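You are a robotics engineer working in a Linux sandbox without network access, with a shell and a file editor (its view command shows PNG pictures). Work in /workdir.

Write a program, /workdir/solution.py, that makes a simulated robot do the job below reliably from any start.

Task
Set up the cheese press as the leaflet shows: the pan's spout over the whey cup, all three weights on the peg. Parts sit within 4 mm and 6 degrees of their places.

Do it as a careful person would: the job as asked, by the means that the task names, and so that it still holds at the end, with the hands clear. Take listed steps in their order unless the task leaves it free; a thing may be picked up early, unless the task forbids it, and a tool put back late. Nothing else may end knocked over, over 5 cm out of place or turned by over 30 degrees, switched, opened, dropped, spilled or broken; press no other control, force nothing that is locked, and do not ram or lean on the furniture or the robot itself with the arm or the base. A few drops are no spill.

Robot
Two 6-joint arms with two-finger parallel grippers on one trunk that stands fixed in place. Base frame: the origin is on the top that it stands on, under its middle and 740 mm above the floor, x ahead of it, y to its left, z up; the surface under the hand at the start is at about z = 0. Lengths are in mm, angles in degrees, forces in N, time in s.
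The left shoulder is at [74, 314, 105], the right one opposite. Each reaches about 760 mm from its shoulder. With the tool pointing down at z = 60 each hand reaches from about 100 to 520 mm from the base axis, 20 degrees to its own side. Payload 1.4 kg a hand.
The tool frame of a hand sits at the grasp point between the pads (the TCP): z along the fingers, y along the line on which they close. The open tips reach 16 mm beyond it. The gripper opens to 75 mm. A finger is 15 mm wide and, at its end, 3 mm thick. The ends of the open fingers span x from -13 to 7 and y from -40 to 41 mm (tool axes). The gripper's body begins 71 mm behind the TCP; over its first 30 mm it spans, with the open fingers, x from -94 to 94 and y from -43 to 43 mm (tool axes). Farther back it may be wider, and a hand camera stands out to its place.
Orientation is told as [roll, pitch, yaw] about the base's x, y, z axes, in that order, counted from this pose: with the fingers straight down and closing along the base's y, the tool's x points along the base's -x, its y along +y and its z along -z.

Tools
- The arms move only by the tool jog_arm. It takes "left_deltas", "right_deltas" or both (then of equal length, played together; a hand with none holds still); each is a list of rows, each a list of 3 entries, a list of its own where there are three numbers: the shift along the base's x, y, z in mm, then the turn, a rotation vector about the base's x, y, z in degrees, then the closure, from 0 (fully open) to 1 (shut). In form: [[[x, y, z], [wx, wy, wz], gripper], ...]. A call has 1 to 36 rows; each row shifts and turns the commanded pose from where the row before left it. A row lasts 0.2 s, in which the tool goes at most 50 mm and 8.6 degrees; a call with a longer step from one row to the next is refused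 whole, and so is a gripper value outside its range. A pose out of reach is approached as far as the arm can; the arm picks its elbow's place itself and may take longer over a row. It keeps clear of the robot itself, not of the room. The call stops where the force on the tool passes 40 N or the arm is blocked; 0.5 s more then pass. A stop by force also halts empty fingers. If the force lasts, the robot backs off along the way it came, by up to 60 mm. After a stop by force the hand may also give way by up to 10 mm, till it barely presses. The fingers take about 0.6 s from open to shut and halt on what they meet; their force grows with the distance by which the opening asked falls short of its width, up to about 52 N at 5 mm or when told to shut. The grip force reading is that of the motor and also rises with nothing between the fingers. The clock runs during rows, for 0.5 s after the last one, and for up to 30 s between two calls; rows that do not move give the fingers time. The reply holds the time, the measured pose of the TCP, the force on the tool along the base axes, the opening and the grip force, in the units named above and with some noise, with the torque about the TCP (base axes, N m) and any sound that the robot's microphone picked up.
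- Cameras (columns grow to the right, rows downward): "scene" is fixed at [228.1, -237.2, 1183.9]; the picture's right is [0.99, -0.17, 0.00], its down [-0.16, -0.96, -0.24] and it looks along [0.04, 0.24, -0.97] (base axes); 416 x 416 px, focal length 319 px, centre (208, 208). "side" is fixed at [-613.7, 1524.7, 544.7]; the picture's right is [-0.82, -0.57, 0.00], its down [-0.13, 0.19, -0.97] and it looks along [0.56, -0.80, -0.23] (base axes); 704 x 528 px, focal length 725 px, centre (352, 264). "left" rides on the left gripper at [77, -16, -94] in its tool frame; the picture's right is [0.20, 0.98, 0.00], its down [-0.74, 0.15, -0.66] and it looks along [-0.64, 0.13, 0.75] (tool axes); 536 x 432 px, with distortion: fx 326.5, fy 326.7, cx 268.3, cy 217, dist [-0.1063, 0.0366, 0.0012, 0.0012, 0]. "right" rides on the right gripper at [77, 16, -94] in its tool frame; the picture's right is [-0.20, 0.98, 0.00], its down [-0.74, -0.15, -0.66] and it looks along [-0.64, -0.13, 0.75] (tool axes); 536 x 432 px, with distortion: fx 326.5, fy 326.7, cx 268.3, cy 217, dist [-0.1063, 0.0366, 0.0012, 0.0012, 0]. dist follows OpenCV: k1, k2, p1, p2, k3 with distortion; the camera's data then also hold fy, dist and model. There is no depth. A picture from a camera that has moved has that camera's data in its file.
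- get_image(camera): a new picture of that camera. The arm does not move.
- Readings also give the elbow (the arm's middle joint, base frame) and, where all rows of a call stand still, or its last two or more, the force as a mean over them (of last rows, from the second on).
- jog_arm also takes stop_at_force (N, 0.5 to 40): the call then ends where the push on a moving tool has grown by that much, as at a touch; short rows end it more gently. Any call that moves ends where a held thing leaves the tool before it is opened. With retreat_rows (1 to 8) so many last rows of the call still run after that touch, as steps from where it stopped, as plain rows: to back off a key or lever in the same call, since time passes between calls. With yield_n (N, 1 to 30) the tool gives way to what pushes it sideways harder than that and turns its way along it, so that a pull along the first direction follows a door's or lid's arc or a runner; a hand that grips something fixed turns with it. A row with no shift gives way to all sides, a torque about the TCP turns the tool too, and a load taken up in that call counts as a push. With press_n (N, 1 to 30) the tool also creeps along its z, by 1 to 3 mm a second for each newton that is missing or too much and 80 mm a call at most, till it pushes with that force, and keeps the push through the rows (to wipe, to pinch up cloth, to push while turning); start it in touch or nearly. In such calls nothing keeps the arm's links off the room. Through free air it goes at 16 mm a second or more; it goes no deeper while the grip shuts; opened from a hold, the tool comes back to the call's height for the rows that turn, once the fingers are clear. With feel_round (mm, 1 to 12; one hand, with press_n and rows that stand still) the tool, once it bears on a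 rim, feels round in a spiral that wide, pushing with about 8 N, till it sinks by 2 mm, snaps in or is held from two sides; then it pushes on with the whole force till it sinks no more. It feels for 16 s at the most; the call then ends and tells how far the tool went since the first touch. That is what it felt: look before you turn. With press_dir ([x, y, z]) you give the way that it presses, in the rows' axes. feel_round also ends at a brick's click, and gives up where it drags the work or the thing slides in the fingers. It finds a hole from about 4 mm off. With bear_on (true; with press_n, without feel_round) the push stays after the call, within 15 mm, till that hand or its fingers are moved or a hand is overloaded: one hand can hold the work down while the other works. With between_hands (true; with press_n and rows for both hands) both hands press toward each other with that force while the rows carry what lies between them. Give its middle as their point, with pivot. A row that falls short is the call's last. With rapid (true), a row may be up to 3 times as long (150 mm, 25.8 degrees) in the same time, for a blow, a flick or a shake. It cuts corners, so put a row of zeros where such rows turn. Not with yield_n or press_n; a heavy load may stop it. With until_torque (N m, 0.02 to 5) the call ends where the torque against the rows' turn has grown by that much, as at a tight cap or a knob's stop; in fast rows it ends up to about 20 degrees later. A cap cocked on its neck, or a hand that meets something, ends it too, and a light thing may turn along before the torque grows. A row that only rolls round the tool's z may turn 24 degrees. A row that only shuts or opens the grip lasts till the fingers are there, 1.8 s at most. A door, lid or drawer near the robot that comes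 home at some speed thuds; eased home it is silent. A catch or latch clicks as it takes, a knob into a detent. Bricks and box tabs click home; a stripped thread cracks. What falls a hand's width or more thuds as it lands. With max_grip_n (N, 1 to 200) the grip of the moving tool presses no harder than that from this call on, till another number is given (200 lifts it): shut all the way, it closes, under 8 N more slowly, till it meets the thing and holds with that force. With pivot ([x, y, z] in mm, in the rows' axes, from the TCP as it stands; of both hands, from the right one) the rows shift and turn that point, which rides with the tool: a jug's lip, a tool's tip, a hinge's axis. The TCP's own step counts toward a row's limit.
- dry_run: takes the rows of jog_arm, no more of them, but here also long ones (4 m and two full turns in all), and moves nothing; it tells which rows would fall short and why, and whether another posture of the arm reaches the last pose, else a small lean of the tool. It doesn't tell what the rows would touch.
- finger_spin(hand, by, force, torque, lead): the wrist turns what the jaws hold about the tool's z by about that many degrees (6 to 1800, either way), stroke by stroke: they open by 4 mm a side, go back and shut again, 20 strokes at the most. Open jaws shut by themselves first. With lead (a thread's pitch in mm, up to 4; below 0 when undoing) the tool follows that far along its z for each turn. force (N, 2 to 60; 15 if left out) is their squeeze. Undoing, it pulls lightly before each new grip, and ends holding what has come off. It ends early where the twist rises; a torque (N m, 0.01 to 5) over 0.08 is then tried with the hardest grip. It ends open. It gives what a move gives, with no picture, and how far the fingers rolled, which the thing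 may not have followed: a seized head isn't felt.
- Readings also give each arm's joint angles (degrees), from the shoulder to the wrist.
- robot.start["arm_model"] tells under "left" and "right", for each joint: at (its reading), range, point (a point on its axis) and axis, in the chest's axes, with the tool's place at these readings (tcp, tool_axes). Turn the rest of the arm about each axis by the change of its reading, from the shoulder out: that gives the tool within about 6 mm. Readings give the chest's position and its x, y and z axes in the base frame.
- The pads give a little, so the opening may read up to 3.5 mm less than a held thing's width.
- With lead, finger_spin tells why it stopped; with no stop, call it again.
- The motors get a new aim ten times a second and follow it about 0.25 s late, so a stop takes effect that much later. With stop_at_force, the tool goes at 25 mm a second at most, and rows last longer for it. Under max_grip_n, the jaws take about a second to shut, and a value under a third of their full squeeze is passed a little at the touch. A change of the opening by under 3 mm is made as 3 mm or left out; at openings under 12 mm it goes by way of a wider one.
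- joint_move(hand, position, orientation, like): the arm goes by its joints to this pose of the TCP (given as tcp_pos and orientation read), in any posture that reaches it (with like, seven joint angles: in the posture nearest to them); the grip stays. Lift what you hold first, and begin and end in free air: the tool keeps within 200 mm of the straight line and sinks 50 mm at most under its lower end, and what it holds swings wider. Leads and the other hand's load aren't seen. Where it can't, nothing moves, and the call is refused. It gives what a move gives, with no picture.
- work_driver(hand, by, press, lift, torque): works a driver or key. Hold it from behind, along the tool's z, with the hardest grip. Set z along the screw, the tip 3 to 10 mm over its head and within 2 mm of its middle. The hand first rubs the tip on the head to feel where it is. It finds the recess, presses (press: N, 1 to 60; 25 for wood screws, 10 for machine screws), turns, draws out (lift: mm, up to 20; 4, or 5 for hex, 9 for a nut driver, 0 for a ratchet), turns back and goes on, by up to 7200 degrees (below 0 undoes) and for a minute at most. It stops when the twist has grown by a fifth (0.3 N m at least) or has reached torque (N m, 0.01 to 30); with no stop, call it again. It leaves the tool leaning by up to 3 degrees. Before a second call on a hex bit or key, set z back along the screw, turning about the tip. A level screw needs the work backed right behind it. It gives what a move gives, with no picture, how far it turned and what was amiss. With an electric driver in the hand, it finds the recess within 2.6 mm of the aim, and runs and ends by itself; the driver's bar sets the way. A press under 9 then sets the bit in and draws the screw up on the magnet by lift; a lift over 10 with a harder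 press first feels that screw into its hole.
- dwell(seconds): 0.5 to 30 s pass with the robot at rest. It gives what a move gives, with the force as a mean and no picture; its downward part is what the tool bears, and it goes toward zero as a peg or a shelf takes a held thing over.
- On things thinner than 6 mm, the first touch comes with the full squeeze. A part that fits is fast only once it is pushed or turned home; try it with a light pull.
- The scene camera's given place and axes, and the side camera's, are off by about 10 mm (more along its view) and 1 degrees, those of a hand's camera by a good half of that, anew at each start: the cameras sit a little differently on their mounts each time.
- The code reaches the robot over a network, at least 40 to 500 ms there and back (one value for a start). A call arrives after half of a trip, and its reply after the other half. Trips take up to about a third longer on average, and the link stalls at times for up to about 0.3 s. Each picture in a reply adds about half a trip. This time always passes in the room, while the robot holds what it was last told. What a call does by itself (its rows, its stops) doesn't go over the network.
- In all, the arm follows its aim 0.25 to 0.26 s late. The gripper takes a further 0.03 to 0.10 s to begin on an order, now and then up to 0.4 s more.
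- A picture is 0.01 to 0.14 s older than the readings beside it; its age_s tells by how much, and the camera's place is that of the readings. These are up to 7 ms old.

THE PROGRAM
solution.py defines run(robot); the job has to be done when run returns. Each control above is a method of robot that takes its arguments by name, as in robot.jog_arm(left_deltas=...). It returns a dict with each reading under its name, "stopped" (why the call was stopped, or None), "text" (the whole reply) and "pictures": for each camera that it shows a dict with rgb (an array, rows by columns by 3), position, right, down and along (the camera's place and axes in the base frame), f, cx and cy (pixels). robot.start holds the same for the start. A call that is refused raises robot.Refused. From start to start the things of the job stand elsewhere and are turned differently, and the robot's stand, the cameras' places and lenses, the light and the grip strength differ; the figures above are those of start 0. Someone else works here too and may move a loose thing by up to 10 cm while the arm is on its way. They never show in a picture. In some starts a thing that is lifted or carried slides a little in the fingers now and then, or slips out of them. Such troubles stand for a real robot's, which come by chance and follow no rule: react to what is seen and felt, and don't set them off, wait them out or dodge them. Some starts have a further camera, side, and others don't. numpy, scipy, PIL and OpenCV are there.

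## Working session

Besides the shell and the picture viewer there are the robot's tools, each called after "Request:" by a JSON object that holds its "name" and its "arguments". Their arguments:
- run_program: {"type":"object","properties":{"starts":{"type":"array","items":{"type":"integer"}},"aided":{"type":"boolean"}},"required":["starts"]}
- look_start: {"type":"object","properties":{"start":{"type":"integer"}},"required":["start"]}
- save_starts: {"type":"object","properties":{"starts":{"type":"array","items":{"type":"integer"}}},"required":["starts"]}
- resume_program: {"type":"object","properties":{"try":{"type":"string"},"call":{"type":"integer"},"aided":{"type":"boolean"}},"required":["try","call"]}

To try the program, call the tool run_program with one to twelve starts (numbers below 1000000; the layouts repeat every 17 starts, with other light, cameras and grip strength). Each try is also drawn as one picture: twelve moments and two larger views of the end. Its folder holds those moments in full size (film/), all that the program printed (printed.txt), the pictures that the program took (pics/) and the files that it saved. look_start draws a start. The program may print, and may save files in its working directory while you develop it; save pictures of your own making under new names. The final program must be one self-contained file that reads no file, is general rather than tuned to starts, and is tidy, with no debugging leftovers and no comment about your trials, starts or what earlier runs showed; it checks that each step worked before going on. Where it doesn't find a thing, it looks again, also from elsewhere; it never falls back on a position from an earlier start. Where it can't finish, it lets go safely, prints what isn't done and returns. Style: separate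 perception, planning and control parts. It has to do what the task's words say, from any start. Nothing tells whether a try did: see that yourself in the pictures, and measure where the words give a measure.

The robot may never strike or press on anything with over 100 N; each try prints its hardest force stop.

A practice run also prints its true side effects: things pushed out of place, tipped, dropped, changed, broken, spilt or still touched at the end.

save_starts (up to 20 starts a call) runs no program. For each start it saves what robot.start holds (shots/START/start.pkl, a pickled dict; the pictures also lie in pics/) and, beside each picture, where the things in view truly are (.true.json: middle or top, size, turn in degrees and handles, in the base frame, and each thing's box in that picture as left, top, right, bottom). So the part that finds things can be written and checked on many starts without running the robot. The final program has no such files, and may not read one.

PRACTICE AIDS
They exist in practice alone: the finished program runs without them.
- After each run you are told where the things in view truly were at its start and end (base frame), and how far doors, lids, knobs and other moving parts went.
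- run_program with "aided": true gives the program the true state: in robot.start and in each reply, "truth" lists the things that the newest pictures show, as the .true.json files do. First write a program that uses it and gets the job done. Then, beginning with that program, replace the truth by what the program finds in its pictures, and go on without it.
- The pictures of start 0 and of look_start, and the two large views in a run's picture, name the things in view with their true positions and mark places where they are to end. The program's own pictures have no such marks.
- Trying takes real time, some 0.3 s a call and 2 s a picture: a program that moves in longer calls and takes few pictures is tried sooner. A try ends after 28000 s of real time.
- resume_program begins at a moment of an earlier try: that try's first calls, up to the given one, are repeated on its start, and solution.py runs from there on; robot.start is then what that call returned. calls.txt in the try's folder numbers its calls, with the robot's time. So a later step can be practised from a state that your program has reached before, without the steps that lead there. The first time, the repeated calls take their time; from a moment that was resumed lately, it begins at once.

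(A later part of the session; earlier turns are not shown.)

```bash
cd /workdir && ls && wc -l src/*.py
```

```text
dev
pics
runs
shots
solution.py
src
start0
tmp
   188 src/1_geometry.py
   129 src/2_parts.py
   124 src/3_robot.py
   182 src/4_picture.py
   129 src/5_belief.py
   334 src/6_sight.py
   351 src/7_planning.py
   156 src/8_control.py
   444 src/9_job.py
  2037 total
```

```bash
cd /workdir && cat src/1_*.py src/2_*.py src/3_*.py
```

```text
"""Sets up the cheese press: cup, pan, mould, follower, block, four posts, plate, three weights.

Perception fits outline models of the parts to the pictures and fuses the fits in one Kalman
filter, which also learns how far the arms and cameras lie from their readings. Planning picks
grasps, viewpoints and collision-free routes. Control moves the soft arms on to a pose. The job
takes the leaflet's steps in order and checks each one. Units are mm and degrees.
"""
import heapq
from collections import namedtuple
from contextlib import suppress
from functools import lru_cache

import cv2
import numpy as np
from scipy.linalg import block_diag
from scipy.spatial import ConvexHull, KDTree
from scipy.spatial.transform import Rotation

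# ======================================================================================
# Geometry
# ======================================================================================

DEG = np.pi / 180
norm = np.linalg.norm


def spin(vector):
    """Rotation matrices of rotation vectors."""
    vector = np.array(vector, float)
    matrices = Rotation.from_rotvec(vector.reshape(-1, 3), degrees=True).as_matrix()
    return matrices.reshape(vector.shape[:-1] + (3, 3))


def frame(place=(0, 0, 0), axes=np.eye(3)):
    place, axes = np.asarray(place, float), np.asarray(axes, float)
    out = np.zeros(np.broadcast_shapes(place.shape[:-1], axes.shape[:-2]) + (4, 4))
    out[..., :3, :3], out[..., :3, 3], out[..., 3, 3] = axes, place, 1
    return out


def shift(x=0, y=0, z=0):
    return frame(np.stack(np.broadcast_arrays(x, y, z), -1))


def turn(axis, angle):
    """Frames turned about the axis 'x', 'y' or 'z'."""
    angle = np.asarray(angle, float) * DEG
    i, j = {'x': (1, 2), 'y': (2, 0), 'z': (0, 1)}[axis]
    out = np.tile(np.eye(4), angle.shape + (1, 1))
    out[..., i, i] = out[..., j, j] = np.cos(angle)
    out[..., j, i], out[..., i, j] = np.sin(angle), -np.sin(angle)
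    return out


def inverse(pose):
    axes = np.swapaxes(pose[..., :3, :3], -1, -2)
    return frame(-(axes @ pose[..., :3, 3:])[..., 0], axes)


def carry(pose, points):
    """Points (n x 3) of a frame, told in the frame's parent."""
    return points @ np.swapaxes(pose[..., :3, :3], -1, -2) + pose[..., None, :3, 3]


def from_twist(twist):
    """The frame of a twist: three shifts, then a rotation vector."""
    return frame(twist[..., :3], spin(twist[..., 3:]))


def to_twist(pose):
    return np.r_[pose[:3, 3], Rotation.from_matrix(pose[:3, :3]).as_rotvec(degrees=True)]


def adjoint(pose):
    """Maps a small twist of a frame to the same motion told in the frame's parent."""
    axes, out = pose[:3, :3], np.zeros((6, 6))
    out[:3, :3] = out[3:, 3:] = axes
    out[:3, 3:] = np.cross(pose[:3, 3], axes.T).T * DEG
    return out


def tilt(pose):
    return np.arccos(np.clip(pose[..., 2, 2], -1, 1)) / DEG


def bearing(vector):
    return np.arctan2(vector[..., 1], vector[..., 0]) / DEG


def mesh(*ranges):
    """All combinations of the ranges, one to a row."""
    return np.stack(np.meshgrid(*ranges, indexing='ij'), -1).reshape(-1, len(ranges)).astype(float)


def ring(radius, z, count, x=0, y=0):
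    angle = (np.arange(count) + .5) * 2 * np.pi / count
    return np.c_[x + radius * np.cos(angle), y + radius * np.sin(angle), np.full(count, z)]


def rod(start, end, radius):
    """Balls (x, y, z, radius) that fill a rod."""
    count = int(norm(np.subtract(end, start)) / radius) + 2
    return np.c_[np.linspace(start, end, count), np.full(count, radius)]


def between(low, high, start, step):
    """The part (enter, leave) of each ray start + t * step that lies between two bounds."""
    step = np.where(np.abs(step) < 1e-9, 1e-9, step)
    a, b = (low - start) / step, (high - start) / step
    return np.minimum(a, b), np.maximum(a, b)


class Hull:
    """A convex solid."""

    def __init__(self, corners):
        self.corners = np.array(corners, float)
        planes = np.unique(ConvexHull(self.corners).equations.round(5), axis=0)
        self.normals, self.offsets = planes[:, :3], planes[:, 3]

    def distance(self, points):
        return (points @ self.normals.T + self.offsets).max(-1)

    def blocks(self, eye, points, grow):
        height = self.normals @ eye + self.offsets - grow
        rate = (points - eye) @ self.normals.T
        crossing = -height / np.where(np.abs(rate) < 1e-9, 1e-9, rate)
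        enter = np.where(rate <= -1e-9, crossing, 0).max(1)
        leave = np.where(rate > -1e-9, crossing, 1).min(1)
        return np.maximum(enter, 0) < np.minimum(leave, 1)


class Box(Hull):
    def __init__(self, xs, ys, zs):
        super().__init__(mesh(xs, ys, zs))
        self.middle, self.half = self.corners.mean(0), np.ptp(self.corners, axis=0) / 2

    def distance(self, points):
        beyond = np.abs(points - self.middle) - self.half
        return norm(np.maximum(beyond, 0), axis=-1) + np.minimum(beyond.max(-1), 0)

    def balls(self):
        radius = self.half.min()
        points = mesh(*(np.linspace(-h, h, int(h / 10 + 1.9)) for h in self.half - radius))
        return np.c_[points + self.middle, np.full(len(points), radius)]


class Tube:
    """An upright cylinder, hollow if it has a bore."""

    def __init__(self, radius, low, high, bore=0, x=0, y=0):
        self.radius, self.low, self.high, self.bore = radius, low, high, bore
        self.axis = np.array([x, y], float)
        self.corners = np.array([(x + radius * a, y + radius * b, z)
                                 for a, b in ((1, 0), (0, 1), (-1, 0), (0, -1)) for z in (low, high)])

    def distance(self, points):
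        r = np.hypot(points[..., 0] - self.axis[0], points[..., 1] - self.axis[1])
        across = np.maximum(r - self.radius, self.bore - r) if self.bore else r - self.radius
        along = np.maximum(self.low - points[..., 2], points[..., 2] - self.high)
        outside = np.hypot(np.maximum(across, 0), np.maximum(along, 0))
        return outside + np.minimum(np.maximum(across, along), 0)

    def balls(self):
        if self.radius < 13:
            inset = min(self.radius, (self.high - self.low) / 2)
            return rod((*self.axis, self.low + inset), (*self.axis, self.high - inset), self.radius)
        levels = np.linspace(self.low, self.high, int((self.high - self.low) / 30 + 1.8))
        points = np.concatenate([ring(self.radius, z, int(self.radius / 2.5), *self.axis) for z in levels])
        return np.c_[points, np.zeros(len(points))]

    def blocks(self, eye, points, grow):
        step, start = points - eye, eye[:2] - self.axis
        enter, leave = between(self.low - grow, self.high + grow, eye[2], step[:, 2])
        square = (step[:, :2] ** 2).sum(1) + 1e-9
        nearest = -(step[:, :2] @ start) / square
        miss = start @ start - nearest ** 2 * square

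        def chord(radius):
            return np.sqrt(np.maximum(radius ** 2 - miss, 0) / square)

        outer = chord(self.radius + grow)
        enter = np.maximum(np.maximum(enter, 0), nearest - outer)
        leave = np.minimum(np.minimum(leave, 1), nearest + outer)
        inner = chord(self.bore - grow) if self.bore else 0
        return (enter < leave) & ((enter < nearest - inner) | (leave > nearest + inner))


# ======================================================================================
# The parts of the press, each in its own frame: origin in the middle of its foot, z up
# ======================================================================================

Rim = namedtuple('Rim', 'radius z x y', defaults=(0, 0))
Wall = namedtuple('Wall', 'radius low high x y flare', defaults=(0, 0, 0))


def loop(xs, ys, z):
    """The four sides of a level rectangle."""
    corners = [(xs[i], ys[j], z) for i, j in ((0, 0), (1, 0), (1, 1), (0, 1), (0, 0))]
    return list(zip(corners, corners[1:]))


def box_lines(xs, ys, zs):
    uprights = [((x, y, zs[0]), (x, y, zs[1])) for x in xs for y in ys]
    return loop(xs, ys, zs[0]) + loop(xs, ys, zs[1]) + uprights


class Shape:
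    """Solids that hide and collide, and the edges that show in a picture."""

    def __init__(self, solids, rims=(), walls=(), lines=()):
        self.solids, self.rims, self.walls, self.lines = solids, rims, walls, list(lines)
        corners = np.concatenate([s.corners for s in solids] or [np.reshape(self.lines, (-1, 3))])
        self.middle, self.half = (corners.min(0) + corners.max(0)) / 2, np.ptp(corners, axis=0) / 2
        self.reach = norm(corners - self.middle, axis=1).max()

    def distance(self, points):
        return np.min([solid.distance(points) for solid in self.solids], axis=0)

    def balls(self):
        return np.concatenate([solid.balls() for solid in self.solids])

    def outline(self, eye, step):
        """Points about a step apart on the edges as seen from the eye, and the edges' directions."""
        points, directions, lines = [], [], list(self.lines)
        for radius, z, x, y in self.rims:
            spokes = ring(1, 0, max(8, int(2 * np.pi * radius / step)))
            points.append(spokes * radius + (x, y, z))
            directions.append(np.cross((0, 0, 1), spokes))
        for radius, low, high, x, y, flare in self.walls:
            toward = eye[:2] - (x, y)
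            cosine = (radius + flare * (eye[2] - low) / (high - low)) / (norm(toward) + 1e-9)
            for angle in bearing(toward) * DEG + np.arccos(np.clip(cosine, -1, 1)) * np.array([-1, 1]):
                lines.append([(x + r * np.cos(angle), y + r * np.sin(angle), z)
                              for r, z in ((radius, low), (radius + flare, high))])
        for start, end in np.array(lines, float):
            along, length = end - start, norm(end - start)
            seen = norm(np.cross(along, start - eye)) / norm(start - eye)
            count = int(seen / step + .7)
            points.append(start + along * (np.arange(count)[:, None] + .5) / max(count, 1))
            directions.append(np.tile(along / length, (count, 1)))
        return np.concatenate(points), np.concatenate(directions)


def spout_lines():
    sides = [((59, s * y, z), (111, s * y, z - 1)) for s in (-1, 1) for y, z in ((11.2, 16), (8.2, 16), (11.2, 4))]
    return sides + [((111, s * 11.2, 3), (111, s * 11.2, 15)) for s in (-1, 1)] + [((111, -11, 3), (111, 11, 3))]


HOLES = mesh((-72, 72), (-62, 62))
CUP_SEAT = 128

# period: the turn after which a part looks the same (0 if round). spots: points by their colours.
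# A grip pinches at a height, aside of the axis (on a wall) or across it, with the tool leaning.
Kind = namedtuple('Kind', 'name shape period spots rest mass grip', defaults=(0, None))
Grip = namedtuple('Grip', 'width opening force heights leans aside headings',
                  defaults=((0,), tuple(range(0, 360, 10))))

BASE = Kind('base', Shape(
    [Box((-95, 95), (-85, 85), (0, 50)), Box((95, 168), (-40, 40), (0, 6)),
     Tube(65, 50, 52.8, 60), Tube(32, 6, 10.3, 26.4, CUP_SEAT)],
    rims=[Rim(8.2, 50, *hole) for hole in HOLES]
    + [Rim(59.9, 52.8), Rim(65.4, 52.8), Rim(65.2, 50), Rim(26.4, 10.3, CUP_SEAT), Rim(32, 10.3, CUP_SEAT)],
    lines=box_lines((-95, 95), (-85, 85), (0, 50)) + loop((95, 168), (-40, 40), 6) + loop((95, 168), (-40, 40), 0)),
    360, {'wood': np.r_[ring(76, 50, 12), ring(40, 50, 4)]}, 0)
CUP = Kind('whey cup', Shape(
    [Tube(24.4, 0, 20, 22), Tube(26.2, 20, 38, 23.5), Tube(27.9, 38, 40, 24.8), Tube(24, 0, 3)],
    rims=[Rim(27.9, 40), Rim(24.8, 40), Rim(24.4, 0)], walls=[Wall(24.4, 0, 40, flare=3.5)]),
    0, {'blue': ring(18, 40, 10)}, 7, .03, Grip(55, 75, 14, (32,), (0, 10, 20, 30, 40)))
PAN = Kind('drip pan', Shape(
    [Tube(58.5, 0, 20, 55.3), Tube(58, 0, 6), Box((57, 111), (-11.2, 11.2), (4, 15))],
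    rims=[Rim(58.5, 20), Rim(55.3, 20), Rim(58.5, 0)], walls=[Wall(58.5, 0, 20)], lines=spout_lines()),
    360, {'steel': np.r_[ring(42, 15, 10), ring(15, 15, 4)]}, 7, .1,
    Grip(3, 24, 60, (24,), (0, 10, 20, 30, 40), (-56.9, 56.9), tuple(range(30, 360, 60))))
SPOUT = Shape(PAN.shape.solids, lines=spout_lines())
MOULD = Kind('cheese mould', Shape(
    [Tube(44, 0, 80, 40.8), Tube(41, 0, 55)],
    rims=[Rim(44, 80), Rim(40.8, 80), Rim(44, 0)], walls=[Wall(44, 0, 80)]),
    0, {'pale': np.r_[ring(36, 80, 10), ring(25, 25, 6)], 'curd': ring(20, 58, 8)}, 7, .3,
    Grip(3, 26, 60, (71,), (0, 10, 20, 30, 40), (-42.4, 42.4)))
FOLLOWER = Kind('follower', Shape(
    [Tube(39, 1, 11), Tube(11, 11, 34), Tube(8, 34, 37)],
    rims=[Rim(39, 1.2), Rim(39, 11), Rim(11, 11.5), Rim(11, 34), Rim(8.1, 37)],
    walls=[Wall(39, 1, 11), Wall(11, 12, 34)]),
    0, {'wood': np.r_[ring(31, 11, 10), ring(10, 20, 3)]}, 7, .04, Grip(22, 44, 40, (30,), (0, 10, 20, 30, 40, 50)))
BLOCK = Kind('pusher block', Shape(
    [Tube(26, 0, 44.5)], rims=[Rim(26, .6), Rim(26, 44)], walls=[Wall(26, .6, 44)]),
    0, {'wood': np.r_[ring(18, 45, 8), ring(15, 12, 5)]}, 7, .06, Grip(52, 75, 40, (29,), (0, 10, 20, 30, 40, 50)))
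POST = Kind('guide post', Shape(
    [Tube(8, 3, 182), Tube(5, 0, 185)],
    rims=[Rim(8, 182), Rim(5, 185), Rim(8, 3), Rim(5, 0)], walls=[Wall(8, 3, 182)]),
    0, {'wood': np.linspace((0, 0, 40), (0, 0, 178), 14)}, 8, .025, Grip(16, 44, 60, (125, 140, 155), (20, 30, 40, 50)))
PLATE = Kind('pressing plate', Shape(
    [Box((-95, 95), (-80, 80), (0, 13.6)), Tube(7.8, 13, 102), Tube(5, 102, 105)],
    rims=[Rim(10.2, 13.6, *hole) for hole in HOLES] + [Rim(7.8, 13.6), Rim(7.8, 102), Rim(5, 105)],
    walls=[Wall(7.8, 14, 102)], lines=box_lines((-95, 95), (-80, 80), (0, 13.6))),
    180, {'wood': np.r_[ring(72, 14, 12), ring(35, 14, 4)]}, 8, .28, Grip(16, 50, 60, (70, 85), (30, 40, 45, 50, 55)))
WEIGHT = Kind('weight', Shape(
    [Tube(27, 1, 25, 11), Tube(26, 25, 26, 10.7), Tube(12, 0, 24, 8.8)],
    rims=[Rim(27, 1), Rim(26, 26), Rim(10.7, 26)], walls=[Wall(27, 1, 25)]),
    0, {'iron': np.r_[ring(19, 26, 10), ring(15, 8, 4)]}, 7, .41,
    Grip(54, 75, 60, (18,), (0, 10, 20, 30, 35, 40, 45, 50)))

SOCKETS = np.arange(4) * 55.


def rack(xs, filled):
    """A row of sockets on a board, with or without posts in them."""
    solids = [Tube(15.7, 0, 24, 8.5, x) for x in xs] + [Tube(8, 0, 185, x=x) for x in xs if filled]
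    rims = [Rim(r, z, x) for x in xs for r, z in ((15.7, 0), (15.7, 24), (8, 24)) + ((8, 183),) * filled]
    walls = [Wall(r, low, high, x) for x in xs for r, low, high in ((15.7, 0, 24),) + ((8, 24, 182),) * filled]
    return Shape(solids, rims, walls)


RACK = Kind('rack of posts', rack(SOCKETS, True), 360, {**POST.spots, 'dark': ring(14, 3, 8)}, 8)


# ======================================================================================
# The robot's build
# ======================================================================================

JOINT_AXES = 'zyyyxz'
JOINT_ORIGINS = ((0, 0, 0), (20, 0, 0), (0, 0, 264), (-60, 0, 245), (0, 0, 74), (0, 0, 0))
JOINT_ZERO = np.array([0, 0, 0, 0, 90, 0])
JOINT_LOW = np.array([-148, -88, 28, -88, 20, -118])
JOINT_HIGH = np.array([148, 118, 175, 88, 160, 118])
TCP = np.array([44.1, 0, 166.3])
LINK_MASSES = ((1, (0, 0, 132), 1.47), (2, (-50, 0, 120), .98), (3, (0, 0, 55), .47),
               (4, (0, 0, 35), .4), (5, (5, 0, 90), .6))
FINGERS_DOWN = turn('y', 180)
OPENING = 75
FINGER_FRONT = 7.3
FINGER_SECTIONS = ((13.5, -3.8, 2.7), (.7, -15.3, 4.9), (-13.9, -29, 7.4), (-32, -50, 14.9),
                   (-51, -88, 22.7), (-68, -88, 22.7))


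class Kinematics:
    """One arm as drawn. Side is 1 for the left and -1 for the right."""

    def __init__(self, side):
        self.side = side
        self.shoulder = np.array([60., 300 * side, 105])
        self.signs = np.array([-side, 1, 1, 1, -side, -side])

    def links(self, joints):
        """The frames of the six links and of the tool."""
        angles, pose, out = self.signs * (joints - JOINT_ZERO), frame(self.shoulder), []
        for i, (axis, origin) in enumerate(zip(JOINT_AXES, JOINT_ORIGINS)):
            pose = pose @ frame(origin) @ turn(axis, angles[..., i])
            out.append(pose)
        return out + [pose @ frame(TCP)]

    def tool(self, joints):
        return self.links(joints)[-1]

    def solve(self, tool):
        """Joint angles for tool poses, elbow up; NaN where the arm is too short."""
        wrist = tool[..., :3, 3] - tool[..., :3, :3] @ TCP - self.shoulder
        swing = bearing(wrist)
        axes = turn('z', -swing) @ tool
        pitch = np.arctan2(axes[..., 0, 2], axes[..., 2, 2])
        pitch = np.where(pitch < -1, pitch + 2 * np.pi, pitch)
        out = np.hypot(wrist[..., 0], wrist[..., 1]) - 20 - 74 * np.sin(pitch)
        up = wrist[..., 2] - 74 * np.cos(pitch)
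        upper, fore = 264, np.hypot(60, 245)
        cosine = (out ** 2 + up ** 2 - upper ** 2 - fore ** 2) / (2 * upper * fore)
        bend = np.arccos(np.where(np.abs(cosine) > .995, np.nan, cosine))
        lift = np.arctan2(out, up) - np.arctan2(fore * np.sin(bend), upper + fore * np.cos(bend))
        elbow = bend + np.arctan2(60, 245)
        angles = [swing * DEG, lift, elbow, pitch - lift - elbow,
                  -np.arcsin(np.clip(axes[..., 1, 2], -1, 1)), np.arctan2(axes[..., 1, 0], axes[..., 1, 1])]
        return np.stack(angles, -1) / DEG * self.signs + JOINT_ZERO

    def screws(self, joints):
        """The twist of the tool, told at the base's origin, for one degree of each joint."""
        links = self.links(joints)
        columns = [adjoint(link)[:, 3 + 'xyz'.index(axis)] for link, axis in zip(links, JOINT_AXES)]
        return np.array(columns).T * self.signs

    def torques(self, joints, masses):
        """Torque of gravity (N m) on the joints from masses (link, place, kg)."""
        links, screws, out = self.links(joints), self.screws(joints), np.zeros(6)
        for link, place, mass in masses:
            x, y, _ = carry(links[link], np.array([place], float))[0]
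            rise = screws[2] / DEG + screws[3] * y - screws[4] * x
            out[:link + 1] -= rise[:link + 1] * mass * 9.81e-3
        return out


def finger_point(side, width, x, thickness, z):
    return x, side * (width / 2 + thickness), z


def finger_outline(width):
    """The edges of both fingers that the hand's own camera sees against the room."""
    chains = (((FINGER_FRONT, 0, 13), (FINGER_FRONT, 2.7, 13), (FINGER_FRONT, 7.4, -13.9),
               (FINGER_FRONT, 22.7, -51), (FINGER_FRONT, 22.7, -58)),
              ((-3.8, 0, 13), (-15.3, 0, .7), (-34, 1.3, -19.5)))
    return Shape([], lines=[(finger_point(side, width, *a), finger_point(side, width, *b))
                            for side in (-1, 1) for chain in chains for a, b in zip(chain, chain[1:])])


@lru_cache(64)
def gripper_solids(width):
    """The gripper in the tool frame, as far as it hides things."""
    solids = [Box((-12, 10), (-64, 64), (-72, -58)), Box((-90, -68), (-64, 64), (-72, -58)),
              Box((-90, 10), (-43, 43), (-101, -71)), Tube(32, -200, -101, x=-44)]
    for side in (-1, 1):
        for sections in (FINGER_SECTIONS[:3], FINGER_SECTIONS[2:]):
            solids.append(Hull([finger_point(side, width, x, t, z) for z, back, thickness in sections
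                                for x in (back, FINGER_FRONT) for t in (0, thickness)]))
    return solids


@lru_cache(64)
def finger_balls(width):
    """Balls that fill both fingers, in the tool frame."""
    levels, backs, thicknesses = np.array(FINGER_SECTIONS[::-1]).T
    balls = []
    for z in (13, 8, 2, -5, -13, -22, -33, -45, -58):
        radius, back = np.interp(z, levels, thicknesses) / 2, np.interp(z, levels, backs)
        count = int((FINGER_FRONT - back) / max(6, 2 * radius)) + 2
        for x in np.linspace(back + radius / 2, FINGER_FRONT - radius / 2, count):
            balls += [(*finger_point(side, width, x, radius, z), radius) for side in (-1, 1)]
    return np.array(balls)


def palm_balls(camera):
    """Balls that fill the gripper's body, its camera and the camera's stalk, in the tool frame."""
    housing = camera[:3, 3] - 10 * camera[:3, 2]
    body = np.c_[mesh((-76, -52, -28, -4), (-29, 0, 29), (-88,)), np.full(12, 18)]
    return np.r_[rod((-1, -56, -68), (-1, 56, -68), 11), rod((-79, -56, -68), (-79, 56, -68), 11), body,
                 rod((-44, 0, -115), (-44, 0, -185), 36), [(*housing, 21)], rod(housing, (-10, 0, -125), 13)]


FINGER_BALLS = len(finger_balls(0))
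LINK_BALLS = ((1, rod((0, 0, 50), (0, 0, 264), 45)), (2, rod((-50, 0, 50), (-60, 0, 245), 42)),
              (3, rod((0, 0, 10), (0, 0, 74), 42)))
LINK_SOLIDS = ((1, Tube(45, -45, 305)), (2, Tube(45, -20, 285, x=-55)), (3, Tube(42, -35, 110)))
```

```bash
cd /workdir && cat src/4_*.py src/5_*.py
```

```text
# ======================================================================================
# Perception: fitting an outline to one picture
# ======================================================================================

WAYS = 8
EDGE_CONTRAST = 5.
EDGE_NOISE = .7
SWELL = .3
SLACKS = (1, 2, 4, 8)
Fit = namedtuple('Fit', 'pose information quality points')


class Picture:
    """One picture, with its lens and maps of its edges."""

    def __init__(self, data):
        self.image = cv2.GaussianBlur(np.asarray(data['rgb'], np.float32), (0, 0), .7)
        self.size = np.array(self.image.shape[1::-1])
        self.focal = np.array([data['f'], data.get('fy', data['f'])], float)
        self.centre = np.array([data['cx'], data['cy']], float)
        self.lens = np.array(data.get('dist', np.zeros(5)), float)
        axes = np.array([data['right'], data['down'], data['along']]).T
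        self.told_pose = frame(data['position'], Rotation.from_matrix(axes).as_matrix())
        self.free = np.ones(self.image.shape[:2], np.float32)
        self.maps = {}

    def project(self, points):
        depth = np.maximum(points[..., 2], 1)
        x, y = points[..., 0] / depth, points[..., 1] / depth
        square = np.minimum(x * x + y * y, 2)
        k1, k2, p1, p2, k3 = self.lens
        radial = 1 + square * (k1 + square * (k2 + square * k3))
        return np.stack([x * radial + 2 * p1 * x * y + p2 * (square + 2 * x * x),
                         y * radial + 2 * p2 * x * y + p1 * (square + 2 * y * y)], -1) * self.focal + self.centre

    def normals(self, points, directions):
        """The pixels of edge points and the unit normals of their edges."""
        pixels = self.project(points)
        along = self.project(points + .1 * directions) - pixels
        return pixels, along[..., ::-1] * (1, -1) / (norm(along, axis=-1, keepdims=True) + 1e-12)

    def holds(self, pixels, border=3):
        return ((pixels > border) & (pixels < self.size - 1 - border)).all(-1)

    def mask(self, solids, eye):
        """Blanks what the solids hide; eye is the camera's pose in their frame."""
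        pixels = mesh(range(2, self.size[1], 4), range(2, self.size[0], 4))[:, ::-1]
        matrix = np.array([[self.focal[0], 0, self.centre[0]], [0, self.focal[1], self.centre[1]], [0, 0, 1]])
        rays = cv2.undistortPoints(pixels[:, None].copy(), matrix, self.lens)[:, 0]
        far = carry(eye, np.c_[rays, np.ones(len(rays))] * 400)
        hidden = np.any([solid.blocks(eye[:3, 3], far, 1.5) for solid in solids], axis=0)
        coarse = 1 - hidden.reshape(len(range(2, self.size[1], 4)), -1).astype(np.float32)
        self.free, self.maps = cv2.resize(coarse, tuple(self.size)), {}

    def edge_maps(self, slack):
        """For each way of a normal, how much edge lies within the slack, less what is usual there."""
        if not self.maps:
            dx, dy = (cv2.Scharr(self.image, cv2.CV_32F, *order) / 32 for order in ((1, 0), (0, 1)))
            a, b, c = (dx * dx).mean(2), (dx * dy).mean(2), (dy * dy).mean(2)
            power = (a + c) / 2 + np.hypot((a - c) / 2, b)
            way = np.arctan2(2 * b, a - c) / 2
            x, y = np.meshgrid(*(np.arange(n, dtype=np.float32) for n in self.size))
            beside = [cv2.remap(power, x + s * np.cos(way), y + s * np.sin(way), cv2.INTER_LINEAR) for s in (-1, 1)]
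            strength = (power >= np.maximum(*beside)) * power / (power + EDGE_CONTRAST ** 2) * self.free
            self.maps[0] = [strength * np.cos(way - np.float32(i * np.pi / WAYS)) ** 16 for i in range(WAYS)]
        if slack not in self.maps:
            disc = cv2.getStructuringElement(cv2.MORPH_ELLIPSE, (max(3, slack + 1),) * 2)
            near = [cv2.GaussianBlur(cv2.dilate(m, disc), (0, 0), .3 + .45 * slack) for m in self.maps[0]]
            self.maps[slack] = np.array([m - cv2.blur(m, (12 + 5 * slack | 1,) * 2) for m in near])
        return self.maps[slack]

    def edge_score(self, pixels, normals, slack):
        """How well each set of edge points lies on edges of the picture."""
        way = np.rint(np.arctan2(normals[..., 1], normals[..., 0]) * WAYS / np.pi).astype(int) % WAYS
        x, y = np.moveaxis(np.clip(np.rint(pixels), 0, self.size - 1).astype(int), -1, 0)
        return (self.edge_maps(slack)[way, y, x] * self.holds(pixels, 0)).mean(-1)

    def nearest_edges(self, pixels, normals, reach):
        """The distance to the edge along each normal, and how clear that edge is (0 to 1)."""
        steps = np.arange(-reach - 1, reach + 1.1, .5)
        at = pixels[:, None] + steps[:, None] * normals[:, None]
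        left, middle, right = (cv2.remap(self.image, (at + aside * normals[:, None, ::-1] * (1, -1)).astype(np.float32),
                                         None, cv2.INTER_CUBIC, borderMode=cv2.BORDER_REPLICATE) for aside in (-1, 0, 1))
        profile = (left + middle + right) / 3
        slope = np.sqrt(((profile[:, 2:] - profile[:, :-2]) ** 2).mean(2))
        square = np.maximum(slope ** 2 - ((left - right)[:, 1:-1] ** 2).mean(2), 0)[:, 1:-1]
        before, here, after, steps = slope[:, :-2], slope[:, 1:-1], slope[:, 2:], steps[2:-2]
        merit = ((here >= before) & (here > after)) * square ** .25 * np.exp(-(steps / reach) ** 2)
        best = np.arange(len(pixels)), merit.argmax(1)
        before, here, after = before[best], here[best], after[best]
        offset = steps[best[1]] + .25 * (before - after) / np.minimum(before - 2 * here + after, -1e-6)
        clear = (merit[best] > 0) * square[best] / (here ** 2 + (.7 * EDGE_CONTRAST) ** 2)
        return np.where(clear > 0, offset, 0), clear


def hidden(eye, points, blockers):
    """Which points the blockers (pose, solids, growth) hide from the eye."""
    out = np.zeros(len(points), bool)
    ends = points + (eye - points) / norm(eye - points, axis=1, keepdims=True)
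    for pose, solids, grow in blockers:
        back = inverse(pose)
        local_eye, local = carry(back, eye[None])[0], carry(back, ends)
        for solid in solids:
            out |= solid.blocks(local_eye, local, grow)
    return out


class Tracker:
    """Fits one shape to one picture. All poses, also the blockers', are told from the camera."""

    def __init__(self, picture, shape, blockers=()):
        self.picture, self.shape, self.blockers = picture, shape, list(blockers)

    def visible(self, pose):
        """The visible edge points and their directions, in the shape's frame."""
        pixel = max(norm(carry(pose, self.shape.middle[None])), 100) / self.picture.focal[0]
        step = np.clip(self.shape.reach / 10, 2 * pixel, 4 * pixel)
        points, directions = self.shape.outline(inverse(pose)[:3, 3], step)
        seen = carry(pose, points)
        keep = self.picture.holds(self.picture.project(seen)) & (seen[:, 2] > 20)
        keep[keep] = ~hidden(np.zeros(3), seen[keep], [(pose, self.shape.solids, -.3)] + self.blockers)
        return points[keep], directions[keep]

    def linearise(self, pose, points, directions):
        """Pixels, normals, and how far each point moves along its normal for a twist of the shape."""
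        pixels, normals = self.picture.normals(carry(pose, points), directions @ pose[:3, :3].T)
        moved = self.picture.project(carry(pose @ from_twist(.01 * np.eye(6)), points))
        return pixels, normals, ((moved - pixels) * normals).sum(-1).T / .01

    def search(self, pose, doubt, random):
        """The pose within the doubt (a covariance) at which most edges match, coarse to fine."""
        points, directions = self.visible(pose)
        if len(points) < 10:
            return pose
        some = np.unique(np.linspace(0, len(points) - 1, 160).astype(int))
        points, directions = points[some], directions[some]
        _, normals, rates = self.linearise(pose, points, directions)
        root = np.linalg.cholesky(doubt + 1e-8 * np.eye(6))
        _, spread, turned = np.linalg.svd(rates @ root / np.sqrt(len(points)), full_matrices=False)
        if spread[0] < .6:
            return pose
        basis = root @ turned.T
        start = next((s for s in SLACKS if np.prod(np.maximum(2 * spread / s, 1)) < 250), SLACKS[-1])
        best, width = np.zeros((1, 6)), np.where(spread > start / 3, 1.4, 0)
        for slack in [start] + [s for s in SLACKS[::-1] if s <= start] + [1]:
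            count = 1500 if len(best) == 1 else 500
            tries = np.r_[best, best[np.arange(count) % len(best)] + width * random.normal(size=(count, 6))]
            pixels = self.picture.project(carry(pose @ from_twist(tries @ basis.T), points))
            score = self.picture.edge_score(pixels, normals, slack) - .003 * (tries ** 2).sum(1)
            best = tries[np.argsort(-score)[:4 + 3 * slack]]
            width = np.minimum(.45 * slack / (spread + 1e-9), .6)
        return pose @ from_twist(basis @ best[0])

    def refine(self, pose, expected, doubt):
        """Robust least squares on the nearest edges, held to the expected pose by its doubt.

        A seventh unknown lets the whole outline swell or shrink, as blur and shading make it do.
        """
        prior, swell = np.linalg.inv(block_diag(doubt + 1e-8 * np.eye(6), SWELL ** 2)), 0
        for round_, reach in enumerate((3, 2.5, 2, 1.5, 1.5)):
            if round_ in (0, 2):
                points, directions = self.visible(pose)
                if len(points) < 10:
                    return Fit(expected, np.zeros((6, 6)), 0, len(points))
            pixels, normals, rates = self.linearise(pose, points, directions)
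            outward = np.sign(((pixels - pixels.mean(0)) * normals).sum(1, keepdims=True))
            offset, clear = self.picture.nearest_edges(pixels + swell * outward * normals, normals, reach)
            rates, weight = np.c_[rates, outward], clear / (1 + (offset / (.45 * reach)) ** 2) ** 2 / EDGE_NOISE ** 2
            data = rates.T @ (rates * weight[:, None])
            pull = rates.T @ (weight * offset) - prior @ np.r_[to_twist(inverse(expected) @ pose), swell]
            step = np.linalg.solve(data + prior, pull)
            pose, swell = pose @ from_twist(step[:6]), swell + step[6]
        information = data[:6, :6] - np.outer(data[6, :6], data[6, :6]) / (data + prior)[6, 6]
        return Fit(pose, information, np.mean(clear / (1 + (offset / .9) ** 4)), len(points))

    def fit(self, expected, doubt, random):
        """The best of a few searches; the wider the doubt, the more of them."""
        count = 1 + 2 * (np.trace(doubt[:3, :3]) > 15 ** 2)
        fits = [self.refine(self.search(expected, doubt, random), expected, doubt) for _ in range(count)]
        return max(fits, key=lambda fit: fit.quality * np.sqrt(fit.points))


# ======================================================================================
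# Perception: one filter for the errors of arms and cameras and for the poses of the parts
# ======================================================================================

JOINT_OFFSET = 2.5
JOINT_DRIFT = np.array([.12, .12, .12, .2, .2, .2])
JOINT_GIVE = np.array([0, .15, .15, .5, .4, .4])


def variance(*sigmas):
    return np.diag(np.square(np.hstack(sigmas).astype(float)))


class Belief:
    """The joint covariance of all members; each member keeps its own estimate."""

    def __init__(self):
        self.doubt, self.members = np.zeros((0, 0)), []

    def enrol(self, member, doubt):
        member.span = slice(len(self.doubt), len(self.doubt) + len(doubt))
        self.doubt = np.pad(self.doubt, (0, len(doubt)))
        self.doubt[member.span, member.span] = doubt
        self.members.append(member)

    def fade(self, span, kept, fresh):
        """Keeps a share of what is known of some states and adds fresh doubt."""
        self.doubt[span] *= kept
        self.doubt[:, span] *= kept
        self.doubt[span, span] += fresh

    def relative(self, thing, viewer):
        """The pose of a thing from a viewer, and the rates of its own twist by the states."""
        pose, count = thing.pose(), len(self.doubt)
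        return inverse(viewer.pose()) @ pose, adjoint(inverse(pose)) @ (thing.rates(count) - viewer.rates(count))

    def expect(self, thing, viewer, noise):
        pose, rates = self.relative(thing, viewer)
        return pose, rates @ self.doubt @ rates.T + noise

    def absorb(self, thing, viewer, fit, noise):
        """Iterated update from a fit that was made under the doubt that expect() gave."""
        done = np.zeros(len(self.doubt))
        for _ in range(3):
            pose, rates = self.relative(thing, viewer)
            shared = self.doubt @ rates.T
            total = rates @ shared + noise
            step = shared @ np.linalg.solve(total, to_twist(inverse(pose) @ fit.pose) + rates @ done) - done
            for member in self.members:
                member.nudge(step[member.span])
            done += step
        self.doubt -= shared @ fit.information @ np.linalg.solve(np.eye(6) + total @ fit.information, shared.T)
        self.doubt = (self.doubt + self.doubt.T) / 2


class Body:
    """Something with a pose on a parent: a camera, a part, a piece of furniture."""

    def __init__(self, belief, parent, local, doubt):
        self.belief, self.parent, self.local = belief, parent, local
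        belief.enrol(self, doubt)

    def pose(self):
        return self.parent.pose() @ self.local if self.parent else self.local

    def rates(self, count):
        out = self.parent.rates(count) if self.parent else np.zeros((6, count))
        out[:, self.span] += adjoint(self.pose())
        return out

    def nudge(self, twist):
        self.local = self.local @ from_twist(twist)

    def put(self, parent, pose, doubt):
        """Starts afresh from this pose in the base frame, riding on the parent."""
        self.parent, self.local = parent, inverse(parent.pose()) @ pose if parent else pose
        self.belief.fade(self.span, 0, doubt)

    def loosen(self, doubt):
        self.belief.fade(self.span, 1, doubt)


class Limb:
    """Where an arm truly is: its readings plus offsets, a wandering rest, and give under load."""

    def __init__(self, belief, side, tool, camera):
        self.belief, self.kinematics = belief, Kinematics(side)
        self.readings, self.width, self.load = self.kinematics.solve(tool), OPENING, ()
        self.errors = np.array([np.zeros(6), np.zeros(6), JOINT_GIVE])
        belief.enrol(self, variance([JOINT_OFFSET] * 6, JOINT_DRIFT, .7 * JOINT_GIVE))
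        self.told_mount = inverse(tool) @ camera
        self.camera = Body(belief, self, self.told_mount, variance([5.5] * 3, [.55] * 3))
        self.calibrated, self.cached = False, None

    def torques(self, joints):
        return self.kinematics.torques(joints, LINK_MASSES + self.load)

    def error(self, joints):
        return self.errors[0] + self.errors[1] + self.errors[2] * self.torques(joints)

    def joints(self):
        return self.readings + self.error(self.readings)

    def pose(self):
        if self.cached is None:
            self.cached = self.kinematics.tool(self.joints())
        return self.cached

    def rates(self, count):
        screws, out = self.kinematics.screws(self.joints()), np.zeros((6, count))
        out[:, self.span] = np.c_[screws, screws, screws * self.torques(self.readings)]
        return out

    def nudge(self, step):
        self.errors, self.cached = self.errors + step.reshape(3, 6), None

    def read(self, tool):
        """Takes a new reading of the tool's pose."""
        readings = self.kinematics.solve(tool)
        kept = np.exp(-norm(readings - self.readings) / 60)
        self.belief.fade(slice(self.span.start + 6, self.span.start + 12), kept, (1 - kept ** 2) * variance(JOINT_DRIFT))
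        self.errors[1] *= kept
        self.readings, self.cached = readings, None

    def blockers(self):
        links = self.kinematics.links(self.joints())
        return [(links[-1], gripper_solids(self.width), 1.5)] + [(links[i], [s], 0) for i, s in LINK_SOLIDS]
```

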